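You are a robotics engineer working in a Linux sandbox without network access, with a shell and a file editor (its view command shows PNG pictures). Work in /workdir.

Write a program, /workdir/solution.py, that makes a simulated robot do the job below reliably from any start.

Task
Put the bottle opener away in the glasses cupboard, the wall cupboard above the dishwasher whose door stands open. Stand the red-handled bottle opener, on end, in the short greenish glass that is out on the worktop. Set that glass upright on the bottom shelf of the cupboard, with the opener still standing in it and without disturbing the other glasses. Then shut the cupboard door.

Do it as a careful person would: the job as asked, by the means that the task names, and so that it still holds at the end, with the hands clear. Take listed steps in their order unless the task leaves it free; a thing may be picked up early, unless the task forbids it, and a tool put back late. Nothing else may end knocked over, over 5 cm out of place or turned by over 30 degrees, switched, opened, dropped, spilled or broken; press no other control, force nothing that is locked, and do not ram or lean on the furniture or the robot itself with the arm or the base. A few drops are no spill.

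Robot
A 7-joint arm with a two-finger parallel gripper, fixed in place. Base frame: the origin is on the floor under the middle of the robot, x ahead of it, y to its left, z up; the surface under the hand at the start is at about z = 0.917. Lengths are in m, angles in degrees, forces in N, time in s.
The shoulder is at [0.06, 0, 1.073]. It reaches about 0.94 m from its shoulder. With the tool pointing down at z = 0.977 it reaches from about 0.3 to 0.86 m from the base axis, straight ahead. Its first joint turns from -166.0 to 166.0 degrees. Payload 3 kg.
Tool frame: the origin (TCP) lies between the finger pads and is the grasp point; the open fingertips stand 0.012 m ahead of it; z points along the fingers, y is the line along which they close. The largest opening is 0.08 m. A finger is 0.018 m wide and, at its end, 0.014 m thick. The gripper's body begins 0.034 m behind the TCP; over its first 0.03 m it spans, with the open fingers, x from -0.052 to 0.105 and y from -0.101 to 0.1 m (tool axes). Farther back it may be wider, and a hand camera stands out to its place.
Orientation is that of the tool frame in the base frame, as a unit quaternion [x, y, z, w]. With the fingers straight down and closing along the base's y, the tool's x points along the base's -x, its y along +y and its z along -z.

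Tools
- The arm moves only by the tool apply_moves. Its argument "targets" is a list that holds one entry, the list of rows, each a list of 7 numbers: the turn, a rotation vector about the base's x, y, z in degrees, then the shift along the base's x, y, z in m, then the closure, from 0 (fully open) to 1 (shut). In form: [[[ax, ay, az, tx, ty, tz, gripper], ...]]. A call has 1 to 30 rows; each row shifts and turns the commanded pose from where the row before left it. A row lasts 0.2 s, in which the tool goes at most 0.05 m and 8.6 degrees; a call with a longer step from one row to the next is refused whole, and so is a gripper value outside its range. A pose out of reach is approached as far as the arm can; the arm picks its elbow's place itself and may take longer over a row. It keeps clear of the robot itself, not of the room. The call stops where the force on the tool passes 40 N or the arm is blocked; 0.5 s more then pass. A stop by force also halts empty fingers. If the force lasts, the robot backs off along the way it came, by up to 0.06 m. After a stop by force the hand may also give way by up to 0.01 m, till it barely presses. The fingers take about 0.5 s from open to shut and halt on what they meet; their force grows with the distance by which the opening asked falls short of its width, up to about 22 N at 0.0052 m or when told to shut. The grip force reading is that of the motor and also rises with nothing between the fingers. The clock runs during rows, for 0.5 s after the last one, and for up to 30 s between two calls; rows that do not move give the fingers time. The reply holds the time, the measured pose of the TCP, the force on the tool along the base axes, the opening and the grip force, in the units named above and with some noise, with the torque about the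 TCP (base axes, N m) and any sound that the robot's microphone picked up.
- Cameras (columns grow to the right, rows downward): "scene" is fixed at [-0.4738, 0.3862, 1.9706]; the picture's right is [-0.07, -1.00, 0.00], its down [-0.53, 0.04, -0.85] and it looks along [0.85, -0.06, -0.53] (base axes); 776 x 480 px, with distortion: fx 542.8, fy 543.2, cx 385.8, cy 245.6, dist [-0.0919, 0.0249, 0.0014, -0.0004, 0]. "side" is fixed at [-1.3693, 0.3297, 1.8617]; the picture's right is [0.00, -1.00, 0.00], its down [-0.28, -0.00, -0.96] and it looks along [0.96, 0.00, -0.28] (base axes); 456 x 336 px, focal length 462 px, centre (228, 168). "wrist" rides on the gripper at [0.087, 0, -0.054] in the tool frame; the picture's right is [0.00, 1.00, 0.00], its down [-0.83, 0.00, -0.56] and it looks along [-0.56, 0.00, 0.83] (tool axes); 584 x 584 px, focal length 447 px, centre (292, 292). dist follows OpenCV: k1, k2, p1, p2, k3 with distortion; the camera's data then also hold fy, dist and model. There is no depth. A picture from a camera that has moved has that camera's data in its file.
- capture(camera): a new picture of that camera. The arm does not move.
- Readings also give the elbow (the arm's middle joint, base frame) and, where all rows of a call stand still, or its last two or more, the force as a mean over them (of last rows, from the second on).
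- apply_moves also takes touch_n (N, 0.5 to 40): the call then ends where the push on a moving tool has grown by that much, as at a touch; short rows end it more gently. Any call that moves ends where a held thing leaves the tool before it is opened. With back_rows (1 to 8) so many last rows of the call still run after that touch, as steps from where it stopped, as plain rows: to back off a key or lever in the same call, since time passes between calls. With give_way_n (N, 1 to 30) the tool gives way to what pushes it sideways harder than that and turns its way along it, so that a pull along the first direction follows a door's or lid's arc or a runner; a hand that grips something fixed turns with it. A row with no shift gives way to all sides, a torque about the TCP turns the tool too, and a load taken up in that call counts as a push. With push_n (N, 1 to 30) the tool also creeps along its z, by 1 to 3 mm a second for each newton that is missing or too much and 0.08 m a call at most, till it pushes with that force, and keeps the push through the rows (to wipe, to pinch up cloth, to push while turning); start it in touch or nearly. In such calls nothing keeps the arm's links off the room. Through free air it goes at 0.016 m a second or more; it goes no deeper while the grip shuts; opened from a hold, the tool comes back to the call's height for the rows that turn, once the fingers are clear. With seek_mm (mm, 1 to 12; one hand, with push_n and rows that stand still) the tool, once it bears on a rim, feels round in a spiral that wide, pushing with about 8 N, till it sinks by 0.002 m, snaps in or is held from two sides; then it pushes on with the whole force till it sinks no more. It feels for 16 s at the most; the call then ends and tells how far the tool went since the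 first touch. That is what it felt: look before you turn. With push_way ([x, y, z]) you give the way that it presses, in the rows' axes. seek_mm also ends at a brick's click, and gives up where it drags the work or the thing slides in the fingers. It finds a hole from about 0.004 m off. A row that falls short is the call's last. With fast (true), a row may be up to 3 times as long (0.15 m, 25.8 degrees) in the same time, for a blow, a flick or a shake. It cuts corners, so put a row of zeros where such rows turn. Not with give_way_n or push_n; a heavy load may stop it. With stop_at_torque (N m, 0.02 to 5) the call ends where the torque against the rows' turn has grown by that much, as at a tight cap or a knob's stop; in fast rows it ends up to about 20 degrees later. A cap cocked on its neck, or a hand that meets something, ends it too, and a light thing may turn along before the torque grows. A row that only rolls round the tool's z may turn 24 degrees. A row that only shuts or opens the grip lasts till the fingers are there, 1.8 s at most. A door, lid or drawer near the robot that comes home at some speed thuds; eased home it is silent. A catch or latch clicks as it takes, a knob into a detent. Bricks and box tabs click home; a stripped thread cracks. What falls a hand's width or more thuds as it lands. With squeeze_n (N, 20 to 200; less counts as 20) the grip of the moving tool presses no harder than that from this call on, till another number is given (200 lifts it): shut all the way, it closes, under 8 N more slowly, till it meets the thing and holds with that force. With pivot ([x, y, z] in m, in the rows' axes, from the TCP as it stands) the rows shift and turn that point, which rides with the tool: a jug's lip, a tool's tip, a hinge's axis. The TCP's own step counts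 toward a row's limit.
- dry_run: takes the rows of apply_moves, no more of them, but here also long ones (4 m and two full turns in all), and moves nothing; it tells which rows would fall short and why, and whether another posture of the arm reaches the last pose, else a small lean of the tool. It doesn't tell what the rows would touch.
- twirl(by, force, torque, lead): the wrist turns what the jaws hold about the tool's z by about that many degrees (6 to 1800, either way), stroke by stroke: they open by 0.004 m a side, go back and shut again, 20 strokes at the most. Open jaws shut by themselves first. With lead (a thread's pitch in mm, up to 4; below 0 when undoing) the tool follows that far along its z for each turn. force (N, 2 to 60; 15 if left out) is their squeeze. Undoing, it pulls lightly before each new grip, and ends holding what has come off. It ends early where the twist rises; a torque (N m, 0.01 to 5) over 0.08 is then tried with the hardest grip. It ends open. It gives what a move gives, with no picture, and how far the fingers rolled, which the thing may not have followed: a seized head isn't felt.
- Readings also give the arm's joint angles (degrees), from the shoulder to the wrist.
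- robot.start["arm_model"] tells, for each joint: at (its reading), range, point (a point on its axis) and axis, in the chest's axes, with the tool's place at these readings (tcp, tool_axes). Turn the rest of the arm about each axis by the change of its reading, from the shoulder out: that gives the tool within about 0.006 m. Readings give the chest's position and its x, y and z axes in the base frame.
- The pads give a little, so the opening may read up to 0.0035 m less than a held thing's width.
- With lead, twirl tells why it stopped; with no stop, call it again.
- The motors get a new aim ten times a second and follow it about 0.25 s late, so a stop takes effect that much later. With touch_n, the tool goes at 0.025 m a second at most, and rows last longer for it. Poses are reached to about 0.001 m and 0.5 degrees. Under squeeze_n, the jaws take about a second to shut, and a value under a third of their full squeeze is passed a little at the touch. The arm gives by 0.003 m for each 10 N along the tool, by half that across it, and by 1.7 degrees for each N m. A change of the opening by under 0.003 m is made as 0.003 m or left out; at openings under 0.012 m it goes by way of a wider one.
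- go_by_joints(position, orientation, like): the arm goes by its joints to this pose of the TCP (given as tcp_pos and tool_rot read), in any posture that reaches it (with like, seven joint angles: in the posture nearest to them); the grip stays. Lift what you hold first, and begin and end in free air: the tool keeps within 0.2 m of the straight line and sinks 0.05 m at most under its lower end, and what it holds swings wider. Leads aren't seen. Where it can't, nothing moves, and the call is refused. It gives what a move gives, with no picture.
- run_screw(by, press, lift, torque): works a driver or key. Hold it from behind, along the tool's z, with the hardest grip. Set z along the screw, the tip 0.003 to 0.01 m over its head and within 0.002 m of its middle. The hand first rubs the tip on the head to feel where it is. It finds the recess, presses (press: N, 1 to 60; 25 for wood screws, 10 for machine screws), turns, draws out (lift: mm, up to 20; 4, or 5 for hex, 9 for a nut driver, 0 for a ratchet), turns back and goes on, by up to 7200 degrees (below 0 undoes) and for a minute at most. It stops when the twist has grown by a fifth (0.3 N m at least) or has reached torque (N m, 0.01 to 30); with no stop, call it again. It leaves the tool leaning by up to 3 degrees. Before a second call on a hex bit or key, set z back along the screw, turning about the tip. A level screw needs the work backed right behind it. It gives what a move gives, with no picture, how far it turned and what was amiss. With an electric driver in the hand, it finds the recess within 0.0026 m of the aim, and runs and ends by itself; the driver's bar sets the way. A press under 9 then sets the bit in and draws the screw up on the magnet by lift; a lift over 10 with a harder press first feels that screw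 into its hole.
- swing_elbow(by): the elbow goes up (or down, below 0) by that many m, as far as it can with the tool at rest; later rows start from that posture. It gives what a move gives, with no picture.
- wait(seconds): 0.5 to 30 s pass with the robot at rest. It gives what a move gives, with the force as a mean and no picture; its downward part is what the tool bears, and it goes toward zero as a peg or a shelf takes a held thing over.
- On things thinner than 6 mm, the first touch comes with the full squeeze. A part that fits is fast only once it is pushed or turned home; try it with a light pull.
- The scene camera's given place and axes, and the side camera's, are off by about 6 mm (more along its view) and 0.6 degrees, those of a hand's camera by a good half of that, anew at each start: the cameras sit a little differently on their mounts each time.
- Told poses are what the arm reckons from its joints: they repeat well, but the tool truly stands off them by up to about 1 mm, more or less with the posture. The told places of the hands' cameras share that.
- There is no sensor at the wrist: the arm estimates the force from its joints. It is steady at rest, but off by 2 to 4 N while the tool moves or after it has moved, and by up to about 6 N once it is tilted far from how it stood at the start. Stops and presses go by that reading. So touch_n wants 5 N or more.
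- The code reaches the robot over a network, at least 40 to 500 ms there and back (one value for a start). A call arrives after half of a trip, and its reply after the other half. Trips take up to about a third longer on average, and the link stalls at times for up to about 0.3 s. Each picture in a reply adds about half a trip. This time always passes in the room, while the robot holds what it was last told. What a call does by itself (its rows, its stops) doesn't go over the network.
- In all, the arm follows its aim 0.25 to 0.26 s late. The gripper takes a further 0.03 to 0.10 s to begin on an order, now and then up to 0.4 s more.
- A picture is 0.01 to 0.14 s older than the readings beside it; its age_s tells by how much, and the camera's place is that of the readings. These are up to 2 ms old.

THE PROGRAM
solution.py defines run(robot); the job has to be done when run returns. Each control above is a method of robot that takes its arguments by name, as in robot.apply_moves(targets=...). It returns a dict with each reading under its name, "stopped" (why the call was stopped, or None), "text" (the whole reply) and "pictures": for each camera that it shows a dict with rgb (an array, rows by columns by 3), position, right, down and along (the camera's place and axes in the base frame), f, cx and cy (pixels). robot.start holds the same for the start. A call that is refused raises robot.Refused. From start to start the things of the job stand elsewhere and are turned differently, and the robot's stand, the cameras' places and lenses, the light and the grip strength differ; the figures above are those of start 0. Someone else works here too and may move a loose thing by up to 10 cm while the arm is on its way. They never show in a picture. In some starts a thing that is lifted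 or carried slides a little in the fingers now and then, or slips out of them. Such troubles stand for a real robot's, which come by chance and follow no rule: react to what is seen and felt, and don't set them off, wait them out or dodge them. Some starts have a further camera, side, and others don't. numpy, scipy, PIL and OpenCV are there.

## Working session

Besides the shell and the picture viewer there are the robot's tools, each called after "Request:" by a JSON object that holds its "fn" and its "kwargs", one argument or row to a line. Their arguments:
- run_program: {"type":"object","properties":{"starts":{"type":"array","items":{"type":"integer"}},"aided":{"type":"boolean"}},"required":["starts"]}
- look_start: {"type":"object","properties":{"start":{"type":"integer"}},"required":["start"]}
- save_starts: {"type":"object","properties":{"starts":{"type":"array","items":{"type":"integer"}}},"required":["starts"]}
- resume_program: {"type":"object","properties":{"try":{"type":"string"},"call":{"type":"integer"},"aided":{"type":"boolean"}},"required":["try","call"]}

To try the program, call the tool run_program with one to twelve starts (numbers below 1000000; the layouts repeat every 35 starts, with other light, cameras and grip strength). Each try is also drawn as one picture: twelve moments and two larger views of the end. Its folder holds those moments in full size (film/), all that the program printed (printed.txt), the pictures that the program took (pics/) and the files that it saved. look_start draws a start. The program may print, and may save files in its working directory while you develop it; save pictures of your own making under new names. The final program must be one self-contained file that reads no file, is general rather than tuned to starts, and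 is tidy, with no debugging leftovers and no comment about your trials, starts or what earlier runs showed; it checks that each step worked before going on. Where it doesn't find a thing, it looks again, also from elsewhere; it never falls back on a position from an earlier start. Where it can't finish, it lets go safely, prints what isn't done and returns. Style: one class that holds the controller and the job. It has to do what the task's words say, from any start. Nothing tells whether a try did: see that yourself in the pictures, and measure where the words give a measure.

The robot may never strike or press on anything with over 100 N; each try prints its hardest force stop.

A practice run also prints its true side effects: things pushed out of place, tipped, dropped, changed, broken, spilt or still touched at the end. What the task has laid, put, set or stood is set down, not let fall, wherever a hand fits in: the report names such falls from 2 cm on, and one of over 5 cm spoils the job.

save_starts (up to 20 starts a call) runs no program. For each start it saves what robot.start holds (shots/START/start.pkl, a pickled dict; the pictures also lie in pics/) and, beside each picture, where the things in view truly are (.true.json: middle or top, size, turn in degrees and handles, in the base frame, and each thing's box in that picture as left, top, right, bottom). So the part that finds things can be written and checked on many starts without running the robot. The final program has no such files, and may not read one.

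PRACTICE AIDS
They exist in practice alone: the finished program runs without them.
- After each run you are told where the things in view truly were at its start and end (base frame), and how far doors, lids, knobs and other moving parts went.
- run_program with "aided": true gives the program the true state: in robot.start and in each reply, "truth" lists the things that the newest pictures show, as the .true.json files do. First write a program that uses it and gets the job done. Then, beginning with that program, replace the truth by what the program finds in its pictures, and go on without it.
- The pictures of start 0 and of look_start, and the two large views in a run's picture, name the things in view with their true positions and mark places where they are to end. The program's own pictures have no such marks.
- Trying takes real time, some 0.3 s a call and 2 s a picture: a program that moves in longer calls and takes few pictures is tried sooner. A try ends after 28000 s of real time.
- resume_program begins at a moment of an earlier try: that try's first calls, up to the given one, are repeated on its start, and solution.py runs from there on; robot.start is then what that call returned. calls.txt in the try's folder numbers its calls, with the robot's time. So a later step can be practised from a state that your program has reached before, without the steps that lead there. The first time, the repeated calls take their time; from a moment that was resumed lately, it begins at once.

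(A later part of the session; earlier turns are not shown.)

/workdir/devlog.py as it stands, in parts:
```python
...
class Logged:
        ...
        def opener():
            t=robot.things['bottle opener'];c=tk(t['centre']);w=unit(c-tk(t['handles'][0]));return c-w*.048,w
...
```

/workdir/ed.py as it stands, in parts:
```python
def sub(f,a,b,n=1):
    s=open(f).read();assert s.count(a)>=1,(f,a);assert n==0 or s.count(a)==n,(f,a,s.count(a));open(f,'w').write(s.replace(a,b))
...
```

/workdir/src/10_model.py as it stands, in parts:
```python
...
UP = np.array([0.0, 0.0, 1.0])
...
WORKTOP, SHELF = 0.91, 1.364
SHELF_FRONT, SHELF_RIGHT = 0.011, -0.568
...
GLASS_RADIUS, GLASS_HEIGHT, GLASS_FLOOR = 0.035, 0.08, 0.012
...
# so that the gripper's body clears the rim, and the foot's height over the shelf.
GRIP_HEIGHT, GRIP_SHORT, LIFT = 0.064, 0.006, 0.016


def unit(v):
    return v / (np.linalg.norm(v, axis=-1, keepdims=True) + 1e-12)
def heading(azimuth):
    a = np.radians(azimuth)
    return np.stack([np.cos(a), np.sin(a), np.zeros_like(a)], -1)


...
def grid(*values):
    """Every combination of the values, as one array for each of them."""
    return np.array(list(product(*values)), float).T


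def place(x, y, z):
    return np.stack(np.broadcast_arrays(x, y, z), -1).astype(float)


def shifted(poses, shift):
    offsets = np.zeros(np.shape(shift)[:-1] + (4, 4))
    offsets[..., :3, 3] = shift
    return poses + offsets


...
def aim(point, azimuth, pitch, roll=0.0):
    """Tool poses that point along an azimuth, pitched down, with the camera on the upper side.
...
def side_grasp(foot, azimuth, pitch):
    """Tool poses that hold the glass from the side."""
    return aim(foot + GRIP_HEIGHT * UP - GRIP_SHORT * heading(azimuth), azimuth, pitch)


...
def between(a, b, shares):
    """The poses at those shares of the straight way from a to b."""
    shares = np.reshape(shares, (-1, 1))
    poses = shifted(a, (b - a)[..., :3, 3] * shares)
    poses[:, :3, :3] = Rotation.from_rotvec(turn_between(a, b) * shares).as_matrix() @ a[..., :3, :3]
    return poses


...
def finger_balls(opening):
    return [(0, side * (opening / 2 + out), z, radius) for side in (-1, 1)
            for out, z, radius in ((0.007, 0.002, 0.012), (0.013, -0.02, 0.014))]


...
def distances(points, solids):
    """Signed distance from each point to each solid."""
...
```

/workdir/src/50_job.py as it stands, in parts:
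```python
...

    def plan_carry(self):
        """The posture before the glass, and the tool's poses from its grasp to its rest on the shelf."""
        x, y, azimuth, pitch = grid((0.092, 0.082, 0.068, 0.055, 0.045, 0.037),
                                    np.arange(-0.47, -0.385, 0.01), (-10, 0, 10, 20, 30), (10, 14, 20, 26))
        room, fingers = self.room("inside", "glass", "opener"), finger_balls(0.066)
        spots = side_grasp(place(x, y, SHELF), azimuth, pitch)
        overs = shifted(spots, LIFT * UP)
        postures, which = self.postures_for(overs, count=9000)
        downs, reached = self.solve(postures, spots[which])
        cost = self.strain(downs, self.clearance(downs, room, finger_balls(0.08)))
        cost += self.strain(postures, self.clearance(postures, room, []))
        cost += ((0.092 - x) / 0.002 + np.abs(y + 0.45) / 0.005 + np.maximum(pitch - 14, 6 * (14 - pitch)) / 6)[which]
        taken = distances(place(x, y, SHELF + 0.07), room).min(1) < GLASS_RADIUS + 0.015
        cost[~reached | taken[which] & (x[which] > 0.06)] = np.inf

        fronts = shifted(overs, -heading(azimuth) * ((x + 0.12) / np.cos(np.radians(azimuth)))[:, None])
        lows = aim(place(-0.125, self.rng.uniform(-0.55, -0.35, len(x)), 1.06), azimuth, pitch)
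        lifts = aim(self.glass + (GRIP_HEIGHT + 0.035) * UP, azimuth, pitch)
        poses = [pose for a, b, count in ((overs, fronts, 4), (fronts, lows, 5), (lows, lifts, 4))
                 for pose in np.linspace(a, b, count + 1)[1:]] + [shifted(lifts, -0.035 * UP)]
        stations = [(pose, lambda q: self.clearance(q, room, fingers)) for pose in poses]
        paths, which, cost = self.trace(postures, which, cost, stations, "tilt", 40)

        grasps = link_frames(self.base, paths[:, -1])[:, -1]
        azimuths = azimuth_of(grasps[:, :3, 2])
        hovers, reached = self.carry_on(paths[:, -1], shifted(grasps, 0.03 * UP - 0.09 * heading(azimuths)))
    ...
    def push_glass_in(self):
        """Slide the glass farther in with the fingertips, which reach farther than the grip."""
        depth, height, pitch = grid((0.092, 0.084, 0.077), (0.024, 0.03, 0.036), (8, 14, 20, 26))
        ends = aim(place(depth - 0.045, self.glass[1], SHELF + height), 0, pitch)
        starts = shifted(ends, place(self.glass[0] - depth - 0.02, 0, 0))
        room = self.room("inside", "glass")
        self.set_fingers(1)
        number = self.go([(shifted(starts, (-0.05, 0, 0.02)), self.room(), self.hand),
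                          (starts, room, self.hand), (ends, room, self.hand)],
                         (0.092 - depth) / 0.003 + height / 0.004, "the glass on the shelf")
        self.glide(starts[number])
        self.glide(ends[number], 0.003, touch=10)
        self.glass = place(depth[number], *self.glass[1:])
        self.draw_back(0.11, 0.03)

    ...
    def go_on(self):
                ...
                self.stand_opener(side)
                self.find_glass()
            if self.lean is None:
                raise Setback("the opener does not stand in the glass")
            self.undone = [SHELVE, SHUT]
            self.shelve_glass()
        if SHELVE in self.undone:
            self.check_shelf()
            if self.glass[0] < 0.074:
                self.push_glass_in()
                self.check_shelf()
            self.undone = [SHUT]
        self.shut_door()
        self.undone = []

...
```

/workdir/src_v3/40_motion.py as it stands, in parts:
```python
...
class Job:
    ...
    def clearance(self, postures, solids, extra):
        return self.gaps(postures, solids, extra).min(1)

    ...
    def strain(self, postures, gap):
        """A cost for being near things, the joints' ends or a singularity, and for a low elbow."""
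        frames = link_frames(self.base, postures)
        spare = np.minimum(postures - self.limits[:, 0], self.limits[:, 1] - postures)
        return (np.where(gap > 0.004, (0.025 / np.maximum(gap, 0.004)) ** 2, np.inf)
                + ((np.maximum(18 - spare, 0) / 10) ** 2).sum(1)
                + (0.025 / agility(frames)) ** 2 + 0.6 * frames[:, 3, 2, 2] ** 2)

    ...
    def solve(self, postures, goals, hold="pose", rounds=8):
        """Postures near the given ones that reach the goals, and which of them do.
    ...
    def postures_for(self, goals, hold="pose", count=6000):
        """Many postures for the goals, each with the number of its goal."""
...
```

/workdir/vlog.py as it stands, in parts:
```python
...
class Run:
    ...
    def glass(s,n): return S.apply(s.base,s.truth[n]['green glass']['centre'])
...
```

```bash
cd /workdir && export OMP_NUM_THREADS=1 OPENBLAS_NUM_THREADS=1 && python3 - <<'E'
from ed import *
f='src/50_job.py'
between(f,'''    def plan_carry(self):''','''        fronts = shifted(overs''','''    def shelf_spots(self, room):
        """Places and turns of the hand for setting the glass on the shelf, and a cost for each.

        They lie in the first gap from the side away from the door, as far in as the arm reaches.
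        """
        def space(x, y):
            return distances(place(x, y, SHELF + 0.07), room).min(1) - GLASS_RADIUS

        along = np.arange(SHELF_RIGHT + 0.118, -0.2, 0.01)
        gap = along[np.minimum(space(DEPTH, along), 0.015).argmax()]
        x, aside, azimuth, pitch = grid(DEPTH - np.array([0, 0.01, 0.024, 0.037, 0.047, 0.055]),
                                        np.arange(-2, 7) / 100, range(-10, 31, 10), (10, 14, 20, 26))
        cost = (DEPTH - x) / 0.002 + np.abs(aside) / 0.005 + np.maximum((pitch - 14) / 6, 14 - pitch)
        cost[space(np.maximum(x, LEAST_DEPTH), gap + aside) < 0.015] = np.inf
        return place(x, gap + aside, SHELF), azimuth, pitch, cost

    def plan_carry(self):
        """The posture before the glass, and the tool's poses from its grasp to its rest on the shelf."""
        room, fingers = self.room("inside", "glass", "opener"), finger_balls(0.066)
        feet, azimuth, pitch, cost = self.shelf_spots(room)
        spots = side_grasp(feet, azimuth, pitch)
        overs = shifted(spots, LIFT * UP)
        postures, which = self.postures_for(overs, count=9000)
        downs, reached = self.solve(postures, spots[which])
        cost = np.where(reached, cost[which], np.inf)
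        cost += self.strain(downs, self.clearance(downs, room, finger_balls(0.08)))
        cost += self.strain(postures, self.clearance(postures, room, []))

''')
sub(f,'''        fronts = shifted(overs, -heading(azimuth) * ((x + 0.12) / np.cos(np.radians(azimuth)))[:, None])
        lows = aim(place(-0.125, self.rng.uniform(-0.55, -0.35, len(x)), 1.06), azimuth, pitch)
''','''        ahead = heading(azimuth)
        fronts = shifted(overs, -ahead * (feet[:, :1] + 0.12) / ahead[:, :1])
        lows = aim(place(-0.125, self.rng.uniform(-0.55, -0.35, len(feet)), 1.06), azimuth, pitch)
''')
sub(f,'''grid((0.092, 0.084, 0.077), (0.024''','''grid(DEPTH - np.array([0, 0.008, 0.015]), (0.024''')
sub(f,'''(0.092 - depth) / 0.003''','''(DEPTH - depth) / 0.003''')
sub(f,'''self.glass[0] < 0.074''','''self.glass[0] < LEAST_DEPTH''')
sub('src/10_model.py','''GRIP_HEIGHT, GRIP_SHORT, LIFT = 0.064, 0.006, 0.016
''','''GRIP_HEIGHT, GRIP_SHORT, LIFT = 0.064, 0.006, 0.016
# How far into the cupboard it is to stand, and how far at least so that the door clears the opener.
DEPTH, LEAST_DEPTH = 0.092, 0.074
''')
E
./build.sh; (python3 t_plan.py 7 4 2 > /tmp/a.txt 2>&1 &) ; python3 t_plan.py 34 26 11; sleep 10; cat /tmp/a.txt; ./build.sh dev; cp -r src src_v4
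```

```text
34 calls 60 jumps 20 path 1296 t 23 lean -50 pitch 17 | grasp -47 14 | at [ 0.068 -0.45 ] | off 7 in go/push_glass_in/push_glass_in | odd in go/push_glass_in/push_glass_in | PUSHED to 0.092 | at [ 0.092 -0.45 ] | ok
26 calls 81 jumps 31 path 1499 t 45 LAID | lean -30 pitch 25 | grasp -26 14 | at [ 0.092 -0.45 ] | ok
11 calls 60 jumps 25 path 1421 t 29 lean -40 pitch 17 | grasp -50 20 | at [ 0.092 -0.45 ] | ok
7 calls 59 jumps 17 path 1388 t 19 lean 80 pitch 33 | grasp 5 10 | at [ 0.037 -0.44 ] | off 13 in go/push_glass_in/push_glass_in | odd in go/push_glass_in/push_glass_in | PUSHED to 0.084 | at [ 0.084 -0.44 ] | ok
4 calls 46 jumps 15 path 882 t 25 lean -30 pitch 17 | grasp -20 14 | at [ 0.082 -0.45 ] | ok
2 calls 70 jumps 26 path 1264 t 25 LAID | lean -0 pitch 33 | grasp -10 14 | at [ 0.092 -0.45 ] | ok
```

```bash
cd /workdir && ls && cat build.sh && wc -l src/*.py
```

```text
__pycache__
brief.sh
build.sh
calls.py
devlog.py
ed.py
jumps.npy
m0.txt
m1.txt
mock.py
mont.py
near.py
pics
pr.sh
runs
shots
showlog.py
solution.py
src
src_v1
src_v2
src_v3
src_v4
start0
sub.py
summ.py
t_carry.py
t_dens.py
t_dev.py
t_door.py
t_door2.py
t_door3.py
t_edges.py
t_fid.py
t_head.py
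t_jumps.py
t_loc.py
t_moves.py
t_plan.py
t_rim2.py
t_sag.py
t_track.py
t_tumb.py
t_yaw.py
t_yaw2.py
truth.py
v
vlog.py
wire.py
cd /workdir; cat src/[1-8]*.py > solution.py; [ -n "$1" ] && cat src/90_$1.py >> solution.py; python3 -m py_compile solution.py
  306 src/10_model.py
  122 src/20_view.py
  138 src/30_fine.py
  448 src/40_motion.py
  122 src/45_find.py
  364 src/50_job.py
    5 src/90_dev.py
   26 src/90_exp.py
 1531 total
```

```bash
cd /workdir && cat src/10_model.py src/20_view.py
```

```text
"""Stand the bottle opener in the green glass, put the glass in the cupboard, shut the door.

Places are in the kitchen frame: its origin is on the floor under the cupboard door's hinge,
x points into the wall, y to the left and z up. Where that frame lies is found from the pictures.
Lengths are in m and angles in degrees.
"""
import re
from contextlib import suppress
from itertools import product

import cv2
import numpy as np
from scipy.spatial.transform import Rotation

UP = np.array([0.0, 0.0, 1.0])

# The arm: modified Denavit-Hartenberg rows (a, d, alpha), and how its readings map to them.
SHOULDER = (0.06, 0.0, 1.073)
LINKS = ((0, 0, 0), (0, 0, -90), (0, 0.316, 90), (0.0825, 0, 90),
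         (-0.0825, 0.384, -90), (0, 0, 90), (0.088, 0.207, 90))
JOINT_SIGN = np.array([1, 1, 1, -1, 1, -1, 1])
JOINT_ZERO = np.array([0, 0, 0, 0, 0, 180, 180])
JOINT_WEIGHT = np.array([1.0, 1.0, 1.0, 1.0, 0.7, 0.7, 0.5])
LEVER = 0.2  # the shift that counts as much as a turn of one radian

# Balls (x, y, z, radius) that cover each link in its own frame; the last is the tool frame.
LINK_BALLS = (
    [(0, 0, -0.25, 0.09), (0, 0, -0.15, 0.065), (0, 0, -0.05, 0.065), (0, -0.075, 0, 0.06)],
    [(0, 0, 0.075, 0.06), (0, -0.07, 0.03, 0.062), (0, -0.13, 0, 0.06), (0, -0.19, 0, 0.06)],
    [(0, 0, -0.07, 0.06), (0.04, 0.025, -0.035, 0.06), (0.0825, 0.06, 0, 0.06)],
    [(0, 0, 0.06, 0.06), (0, 0, 0, 0.058), (-0.04, 0.04, 0.025, 0.06), (-0.0825, 0.09, 0, 0.06)],
    [(0, 0, -0.23, 0.06), (0, 0.03, -0.175, 0.056), (0, 0.07, -0.12, 0.044),
     (0, 0.085, -0.065, 0.044), (0, 0.085, 0, 0.054), (0, 0.04, 0, 0.052)],
    [(0, 0, 0.01, 0.052), (0.045, 0.005, 0.01, 0.054), (0.088, 0.045, 0, 0.048),
     (0.088, -0.01, 0, 0.048)],
    [(0, 0, -0.14, 0.048), (0, 0, -0.112, 0.046), (0, 0.07, -0.108, 0.018)]
    + [(x, y, -0.122, 0.024) for x in (-0.018, 0.018) for y in (-0.05, -0.075)]
    + [(0, y, -0.053, 0.021) for y in np.linspace(-0.081, 0.081, 7)]
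    + [(0, y, -0.082, 0.03) for y in np.linspace(-0.072, 0.072, 5)]
    + [(-0.043, y, z, 0.012) for y in (-0.007, 0.007) for z in (-0.054, -0.068)]
    + [(0.06, 0, -0.076, 0.012), (0.092, 0, -0.06, 0.02)],
)
FINGERTIP = 0.012

# The kitchen's furniture as boxes (x0, x1, y0, y1, z0, z1) with the look of their surface.
WORKTOP, SHELF = 0.91, 1.364
SHELF_FRONT, SHELF_RIGHT = 0.011, -0.568
DOOR_WIDTH, DOOR_FACE, DOOR_BOTTOM = 0.582, -0.009, 1.347
DARK, WOOD, PALE, MIXED = range(4)
FURNITURE = (
    ((-0.294, 0.32, -2.2, 0.06, 0.87, WORKTOP), DARK),       # worktop
    ((-0.32, 0.3, -2.2, 0.6, 0.0, 0.87), MIXED),             # oven and dishwasher
    ((-0.27, 0.25, -1.2, -0.605, WORKTOP, 0.917), DARK),     # hob
    ((-0.21, 0.22, -1.16, -0.655, WORKTOP, 0.962), DARK),    # pan supports
    ((-1.2, -0.3, 0.03, 0.6, 0.12, 0.87), WOOD),             # sink unit
    ((-1.21, -0.3, 0.005, 0.06, 0.87, WORKTOP), DARK),       # worktop round the sink
    ((-1.21, -0.9, 0.06, 0.6, 0.87, WORKTOP), DARK),
    ((-0.9, 0.3, 0.06, 0.6, 0.87, 0.915), MIXED),            # sink
    ((-0.3, 0.14, 0.1, 0.52, WORKTOP, 1.05), MIXED),         # dish rack
    ((0.31, 0.5, -2.2, 0.8, 0.0, 2.6), PALE),               # tiled wall
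    ((-1.21, 0.3, 0.6, 0.8, 0.0, 2.6), PALE),                # window wall
    ((-1.85, -1.21, 0.27, 0.8, 0.0, 2.6), PALE),             # pillar
    ((-0.186, 0.3, -1.21, -0.625, 1.83, 1.9), MIXED),        # cooker hood
    ((-0.01, 0.3, -2.4, -1.28, 1.315, 2.1), WOOD),           # next wall cupboard
    ((-0.019, 0.3, -0.595, 0.012, 1.315, 1.346), WOOD),      # pelmet
    ((SHELF_FRONT, 0.3, SHELF_RIGHT, -0.015, 1.346, SHELF), PALE),  # bottom shelf
    ((0.032, 0.3, SHELF_RIGHT, -0.015, 1.582, 2.064), PALE),  # shelves above it
    ((0.283, 0.3, SHELF_RIGHT, -0.015, SHELF, 1.582), PALE),  # back panel
    ((SHELF_FRONT, 0.3, -0.587, SHELF_RIGHT, 1.346, 2.064), WOOD),  # side panels
    ((SHELF_FRONT, 0.3, -0.015, 0.004, 1.346, 2.064), WOOD),
    ((0.013, 0.3, SHELF_RIGHT, -0.567, SHELF, 2.064), PALE),  # their linings
    ((0.013, 0.3, -0.016, -0.015, SHELF, 2.064), PALE),
)
DOOR_PARTS = (
    ((DOOR_FACE, 0.009, -DOOR_WIDTH, 0.0, DOOR_BOTTOM, 2.063), WOOD),
    ((-0.044, DOOR_FACE, -0.537, -0.523, 1.38, 1.58), MIXED),  # handle
)
KITCHEN_ROLL = ((0.127, -0.018), 0.075, WORKTOP, 1.2)
ROBOT_STAND = (  # in the base frame
    ((-0.195, -0.115, 0.125, 0.205, 0.7, 1.55), MIXED),
    ((-0.23, -0.04, 0.1, 0.26, 1.49, 1.64), MIXED),
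    ((-0.23, 0.17, -0.17, 0.22, 0.0, 0.745), MIXED),
)

# Edges to look for: one end, the other end, the way to the side with more of a shade, that shade.
PAD_EDGES = [edge for s in (-1, 1) for edge in (  # the open fingers' black pads, in the tool frame
    ((0.009, s * 0.0491, -0.004), (0.009, s * 0.0491, 0.011), (0, s, 0), "light"),
    ((0.008, s * 0.0481, -0.005), (-0.007, s * 0.0481, -0.005), (0, s, 0), "light"))]
KITCHEN_EDGES = (
    ((SHELF_FRONT, -0.56, 1.349), (SHELF_FRONT, -0.1, 1.349), (0, 0, -1), "wood"),
    ((SHELF_FRONT, SHELF_RIGHT, 1.37), (SHELF_FRONT, SHELF_RIGHT, 1.6), (0, -1, 0), "wood"),
    ((SHELF_FRONT, -0.585, 1.37), (SHELF_FRONT, -0.585, 1.6), (0, 1, 0), "wood"),
    ((0.31, -0.75, WORKTOP), (0.31, -0.1, WORKTOP), (0, 0, 1), "light"),
    ((-0.292, -0.6, WORKTOP), (-0.292, -0.02, WORKTOP), (-1, 0, 0), "light"),
)
DOOR_EDGE = ((DOOR_FACE, -DOOR_WIDTH, DOOR_BOTTOM), (DOOR_FACE, -DOOR_WIDTH, 1.65), (0, 1, 0), "wood")
DOOR_FROM_INSIDE = (
    DOOR_EDGE, ((-DOOR_FACE, -0.05, DOOR_BOTTOM), (-DOOR_FACE, -DOOR_WIDTH, DOOR_BOTTOM), (0, 0, 1), "wood"))
DOOR_FROM_OUTSIDE = (
    DOOR_EDGE, ((-0.037, -0.524, 1.38), (-0.037, -0.524, 1.58), (0, 1, 0), "wood"),
    ((-0.037, -0.536, 1.38), (-0.037, -0.536, 1.58), (0, -1, 0), "wood"))

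# The things of the job.
GLASS_RADIUS, GLASS_HEIGHT, GLASS_FLOOR = 0.035, 0.08, 0.012
TUMBLER_RADIUS, TUMBLER_HEIGHT = 0.035, 0.095
HANDLE = ((-0.022, 0.0058), (-0.011, 0.0106), (0.007, 0.011), (0.035, 0.009), (0.065, 0.0058))
OPENER_TIP = 0.118  # from the thickest part of its handle, which is called its middle here
OPENER_BALLS = ((-0.008, 0.015), (0.015, 0.014), (0.04, 0.013), (0.065, 0.014), (0.097, 0.023))
OPENER_AXIS = WORKTOP + 0.0115
OPENER_RING, RING_RADIUS = 0.099, 0.018  # its steel head

# Places on the worktop to look at, and the x and y values of those where things may be put down.
LOOKOUTS = ((-0.04, -0.38), (-0.04, -0.18), (-0.04, -0.58), (0.13, -0.35), (-0.18, -0.35))
SPARE_PLACES = (-0.14, -0.04), (-0.45, -0.35, -0.25, -0.15)

# How the glass is held: the grip's height over its foot, how far the grip stays short of its axis
# so that the gripper's body clears the rim, and the foot's height over the shelf.
GRIP_HEIGHT, GRIP_SHORT, LIFT = 0.064, 0.006, 0.016
# How far into the cupboard it is to stand, and how far at least so that the door clears the opener.
DEPTH, LEAST_DEPTH = 0.092, 0.074


def unit(v):
    return v / (np.linalg.norm(v, axis=-1, keepdims=True) + 1e-12)


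def heading(azimuth):
    a = np.radians(azimuth)
    return np.stack([np.cos(a), np.sin(a), np.zeros_like(a)], -1)


def azimuth_of(v):
    return np.degrees(np.arctan2(v[..., 1], v[..., 0]))


def wrap(angle):
    return (angle + 180) % 360 - 180


def grid(*values):
    """Every combination of the values, as one array for each of them."""
    return np.array(list(product(*values)), float).T


def place(x, y, z):
    return np.stack(np.broadcast_arrays(x, y, z), -1).astype(float)


def shifted(poses, shift):
    offsets = np.zeros(np.shape(shift)[:-1] + (4, 4))
    offsets[..., :3, 3] = shift
    return poses + offsets


def flat_pose(x, y, yaw):
    poses = np.tile(np.eye(4), np.shape(yaw) + (1, 1))
    poses[..., :3, 0], poses[..., :3, 1] = heading(yaw), heading(yaw + 90)
    return shifted(poses, place(x, y, 0))


def apply(pose, points):
    return np.asarray(points, float) @ pose[:3, :3].T + pose[:3, 3]


def aim(point, azimuth, pitch, roll=0.0):
    """Tool poses that point along an azimuth, pitched down, with the camera on the upper side.

    The roll turns them about the level line of that azimuth.
    """
    azimuth, pitch, roll = np.broadcast_arrays(azimuth, np.radians(pitch), np.radians(roll))
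    ahead, left = heading(azimuth), heading(azimuth + 90)
    up = np.cos(roll)[..., None] * UP + np.sin(roll)[..., None] * left
    c, s = np.cos(pitch)[..., None], np.sin(pitch)[..., None]
    x, z = s * ahead + c * up, c * ahead - s * up
    poses = np.tile(np.eye(4), azimuth.shape + (1, 1))
    poses[..., :3, :] = np.stack([x, np.cross(z, x), z, np.broadcast_to(point, x.shape)], -1)
    return poses


def side_grasp(foot, azimuth, pitch):
    """Tool poses that hold the glass from the side."""
    return aim(foot + GRIP_HEIGHT * UP - GRIP_SHORT * heading(azimuth), azimuth, pitch)


def turn_between(a, b):
    """Rotation vectors (radians) that turn the axes of poses a into those of b."""
    m = b[..., :3, :3] @ np.swapaxes(a[..., :3, :3], -1, -2)
    v = np.stack([m[..., 2, 1] - m[..., 1, 2], m[..., 0, 2] - m[..., 2, 0],
                  m[..., 1, 0] - m[..., 0, 1]], -1)
    angle = np.arctan2(np.linalg.norm(v, axis=-1), np.trace(m, axis1=-2, axis2=-1) - 1)
    return unit(v) * angle[..., None]


def between(a, b, shares):
    """The poses at those shares of the straight way from a to b."""
    shares = np.reshape(shares, (-1, 1))
    poses = shifted(a, (b - a)[..., :3, 3] * shares)
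    poses[:, :3, :3] = Rotation.from_rotvec(turn_between(a, b) * shares).as_matrix() @ a[..., :3, :3]
    return poses


def alike(a, b, distance, angle):
    return (np.linalg.norm(a[:3, 3] - b[:3, 3]) < distance
            and np.linalg.norm(turn_between(a, b)) < np.radians(angle))


def link_frames(base, postures):
    """The frames of all links, shaped (postures, links, 4, 4); the last is the tool's."""
    angles = np.radians(np.atleast_2d(postures) * JOINT_SIGN + JOINT_ZERO)
    frame, frames = base @ shifted(np.eye(4), SHOULDER), []
    for (a, d, alpha), angle in zip(LINKS, angles.T):
        c, s = np.cos(angle), np.sin(angle)
        ca, sa = np.cos(np.radians(alpha)), np.sin(np.radians(alpha))
        step = np.tile([[0, 0, 0, a], [0, 0, -sa, -d * sa], [0, 0, ca, d * ca], [0, 0, 0, 1.0]],
                       (len(angle), 1, 1))
        step[:, 0, 0], step[:, 1, 0], step[:, 2, 0] = c, s * ca, s * sa
        step[:, 0, 1], step[:, 1, 1], step[:, 2, 1] = -s, c * ca, c * sa
        frame = frame @ step
        frames.append(frame)
    return np.stack(frames, 1)


def jacobian(frames):
    """How the tool shifts and turns with each joint, shaped (postures, joints, 6)."""
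    axes = frames[:, :, :3, 2] * JOINT_SIGN[:, None]
    return np.concatenate([np.cross(axes, frames[:, -1:, :3, 3] - frames[:, :, :3, 3]), axes * LEVER], -1)


def agility(frames):
    """How far the arm is from a singularity: the least singular value of its Jacobian."""
    return np.linalg.svd(jacobian(frames), compute_uv=False)[:, -1]


def plain(postures):
    """Which postures are ordinary enough for go_by_joints to find them again."""
    frames, angles = link_frames(np.eye(4), postures), np.atleast_2d(postures).T
    elbow, tool = frames[:, 3], frames[:, -1]
    upright = (np.abs(elbow[:, 2, 2]) < 0.3) & (angles[1] > -50) & (angles[5] > 45)
    return upright | (elbow[:, 2, 3] > tool[:, 2, 3] + 0.1) & (tool[:, 2, 2] < 0)


def place_balls(frames, balls):
    """Middles (postures, balls, 3) and radii of the balls that ride on the given frames."""
    balls = [np.reshape(group, (-1, 4)) for group in balls]
    middles = [group[:, :3] @ np.swapaxes(frames[:, i, :3, :3], 1, 2) + frames[:, i, None, :3, 3]
               for i, group in enumerate(balls)]
    return np.concatenate(middles, 1).astype(np.float32), np.concatenate(balls)[:, 3]


def finger_balls(opening):
    return [(0, side * (opening / 2 + out), z, radius) for side in (-1, 1)
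            for out, z, radius in ((0.007, 0.002, 0.012), (0.013, -0.02, 0.014))]


def boxes(parts, pose=np.eye(4)):
    """Solids as rows: middle (3), half size (3), rounding of the upright edges, yaw, look."""
    rows = []
    for bounds, look in parts:
        low, high = np.reshape(bounds, (3, 2)).T
        rows.append([*apply(pose, (low + high) / 2), *(high - low) / 2, 0,
                     azimuth_of(pose[:3, 0]), look])
    return rows


def cylinder(middle, radius, bottom, top):
    return [middle[0], middle[1], (bottom + top) / 2, 0, 0, (top - bottom) / 2, radius, 0, MIXED]


def door_pose(angle):
    return flat_pose(0, 0, -angle)


def in_solid_axes(vectors, solids):
    """Components of vectors (..., solids, 3) along the solids' own axes."""
    c, s = np.float32(heading(solids[:, 7]).T[:2])
    x, y, z = np.moveaxis(vectors, -1, 0)
    return c * x + s * y, c * y - s * x, z


def distances(points, solids):
    """Signed distance from each point to each solid."""
    solids = np.array(solids, np.float32)
    local = in_solid_axes(points[..., None, :] - solids[:, :3], solids)
    x, y, z = (np.abs(v) - half for v, half in zip(local, solids[:, 3:6].T))

    def corner(u, v):
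        outside = np.sqrt(np.maximum(u, 0) ** 2 + np.maximum(v, 0) ** 2)
        return outside + np.minimum(np.maximum(u, v), 0)

    return corner(corner(x, y) - solids[:, 6], z)


def first_hit(origin, rays, solids):
    """How far each ray runs, and the look of the solid that it meets."""
    solids = np.array(solids, np.float32)
    half = solids[:, 3:6] + solids[:, 6:7] * np.float32([1, 1, 0])
    starts = in_solid_axes(np.float32(origin) - solids[:, :3], solids)
    ways = in_solid_axes(np.float32(rays)[:, None], solids)
    enter, leave = np.float32(0), np.float32(99)
    for start, way, size in zip(starts, ways, half.T):
        pace = 1 / (way + np.float32(1e-9))
        middle, span = -start * pace, size * np.abs(pace)
        enter, leave = np.maximum(enter, middle - span), np.minimum(leave, middle + span)
    reach = np.where((enter < leave) & (enter > 0), enter, np.inf)
    nearest = reach.min(1)
    return nearest, np.where(np.isfinite(nearest), solids[reach.argmin(1), 8], MIXED).astype(int)


def camera_pose(picture):
    pose = np.eye(4)
    pose[:3] = np.stack([picture[k] for k in ("right", "down", "along", "position")], 1)
    return pose


def seen_from(pose, picture):
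    return dict(picture, **dict(zip(("right", "down", "along", "position"), pose[:3].T)))


def lens(picture):
    matrix = np.array([[picture["f"], 0, picture["cx"] - 0.5],
                       [0, picture.get("fy", picture["f"]), picture["cy"] - 0.5], [0, 0, 1]])
    return matrix, np.array(picture.get("dist", np.zeros(5)), float)


def pixel_rays(picture, pixels):
    """Unit rays through pixels, in the camera's own axes."""
    flat = cv2.undistortPoints(np.float64(pixels)[:, None], *lens(picture))[:, 0]
    return unit(np.c_[flat, np.ones(len(flat))])


def project(picture, points):
    """Where points appear in a picture of the hand camera; far outside it if behind the lens."""
    pose = camera_pose(picture)
    local = (points - pose[:3, 3]) @ pose[:3, :3]
    pixels = local @ lens(picture)[0].T
    ahead = local[..., 2:] > 0.01
    return np.where(ahead, pixels[..., :2] / np.maximum(local[..., 2:], 0.01), -1e3)


def sample(image, pixels, outside=0.0):
    """The image's values at an array of pixels, which is shaped (rows, columns, 2)."""
    return cv2.remap(np.float32(image), np.float32(pixels), None, cv2.INTER_LINEAR,
                     borderMode=cv2.BORDER_CONSTANT, borderValue=(outside,) * 3)


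def ramp(value, low, high):
    return np.clip((value - low) / (high - low), 0, 1)


def smooth(picture, sigma):
    return cv2.GaussianBlur(np.float32(picture["rgb"]), (0, 0), sigma)


def warmth(rgb):
    return (rgb[..., 0] - rgb[..., 2]) / (rgb.sum(-1) + 45)


def surface_looks(picture, sigma):
    """For each pixel, how much it looks DARK, like WOOD and PALE."""
    rgb = smooth(picture, sigma)
    grey, warm = rgb.mean(-1), warmth(rgb)
    wood = ramp(warm - np.percentile(warm[grey > 60], 10), 0.09, 0.16)
    white = np.percentile(grey, 97) + 60
    dark = (1 - wood) * ramp(grey / white, 0.28, 0.16)
    return np.stack([dark, wood, 1 - wood - dark], -1)


def climb(score, start, steps, halvings):
    """Pattern search for the greatest score; returns the place and its score."""
    best, steps = np.array(start, float), np.array(steps, float)
    moves = np.unique(grid(*[(-1, 0, 1)] * len(best)).T * (steps > 0), axis=0)
    moves = moves[np.abs(moves).sum(1) > 0]
    top = score(best)
    for _ in range(halvings):
        for _ in range(8):
            tries = best + moves * steps
            scores = [score(values) for values in tries]
            if max(scores) <= top:
                break
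            best, top = tries[np.argmax(scores)], max(scores)
        steps /= 2
    return best, top


def ray_evidence(picture, arm_balls, count):
    """About so many rays of a picture (base frame) that miss the robot, and what they show."""
    rows, columns = picture["rgb"].shape[:2]
    stride = np.sqrt(rows * columns / count)
    pixels = grid(np.arange(stride / 2, columns, stride), np.arange(stride / 2, rows, stride)).T
    pose = camera_pose(picture)
    origin, rays = pose[:3, 3], pixel_rays(picture, pixels) @ pose[:3, :3].T
    offsets, radii = arm_balls[0] - origin, arm_balls[1]
    along = rays @ offsets.T
    distance = np.linalg.norm(offsets, axis=1)
    on_arm = (along > 0) & (distance ** 2 - along ** 2 < radii ** 2) & (distance > 2 * radii)
    free = ~on_arm.any(1) & np.isinf(first_hit(origin, rays, boxes(ROBOT_STAND))[0])
    looks = sample(surface_looks(picture, stride / 4), pixels[None, free])[0]
    return origin, rays[free], np.c_[looks - 0.2 - looks.mean(0) / 2, np.zeros(len(looks))]


def agreement(evidence, x, y, yaw, door):
    """How well the furniture explains the rays, with the base and the door standing so."""
    base = flat_pose(x, y, yaw)
    solids = boxes(DOOR_PARTS, door_pose(door)) + FURNITURE_SOLIDS
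    total = 0.0
    for origin, rays, looks in evidence:
        seen = first_hit(apply(base, origin), rays @ base[:3, :3].T, solids)[1]
        total += looks[np.arange(len(seen)), seen].sum()
    return total / sum(len(rays) for _, rays, _ in evidence)


def fit_kitchen(shots):
    """The base's x, y and yaw in the kitchen and the door's angle, and how well they fit.

    Each shot is a picture in the base frame with the balls of the arm at that time.
    """
    coarse, fine = ([ray_evidence(*shot, count) for shot in shots] for count in (300, 2500))
    stands = grid(np.arange(-1.05, -0.4, 0.1), np.arange(-1.4, -0.15, 0.1),
                  np.arange(-180, 180, 12), [60]).T
    best = stands[np.argsort([-agreement(coarse, *stand) for stand in stands])[:10]]
    rough = [climb(lambda v: agreement(coarse, *v), stand, (0.05, 0.05, 5, 0), 2)
             for stand in best]
    stand = max(rough, key=lambda found: agreement(fine, *found[0]))[0]
    stand[3] = max(range(0, 106, 5), key=lambda door: agreement(fine, *stand[:3], door))
    return climb(lambda v: agreement(fine, *v), stand, (0.02, 0.02, 1.5, 3), 3)


FURNITURE_SOLIDS = boxes(FURNITURE) + [cylinder(*KITCHEN_ROLL)]
```

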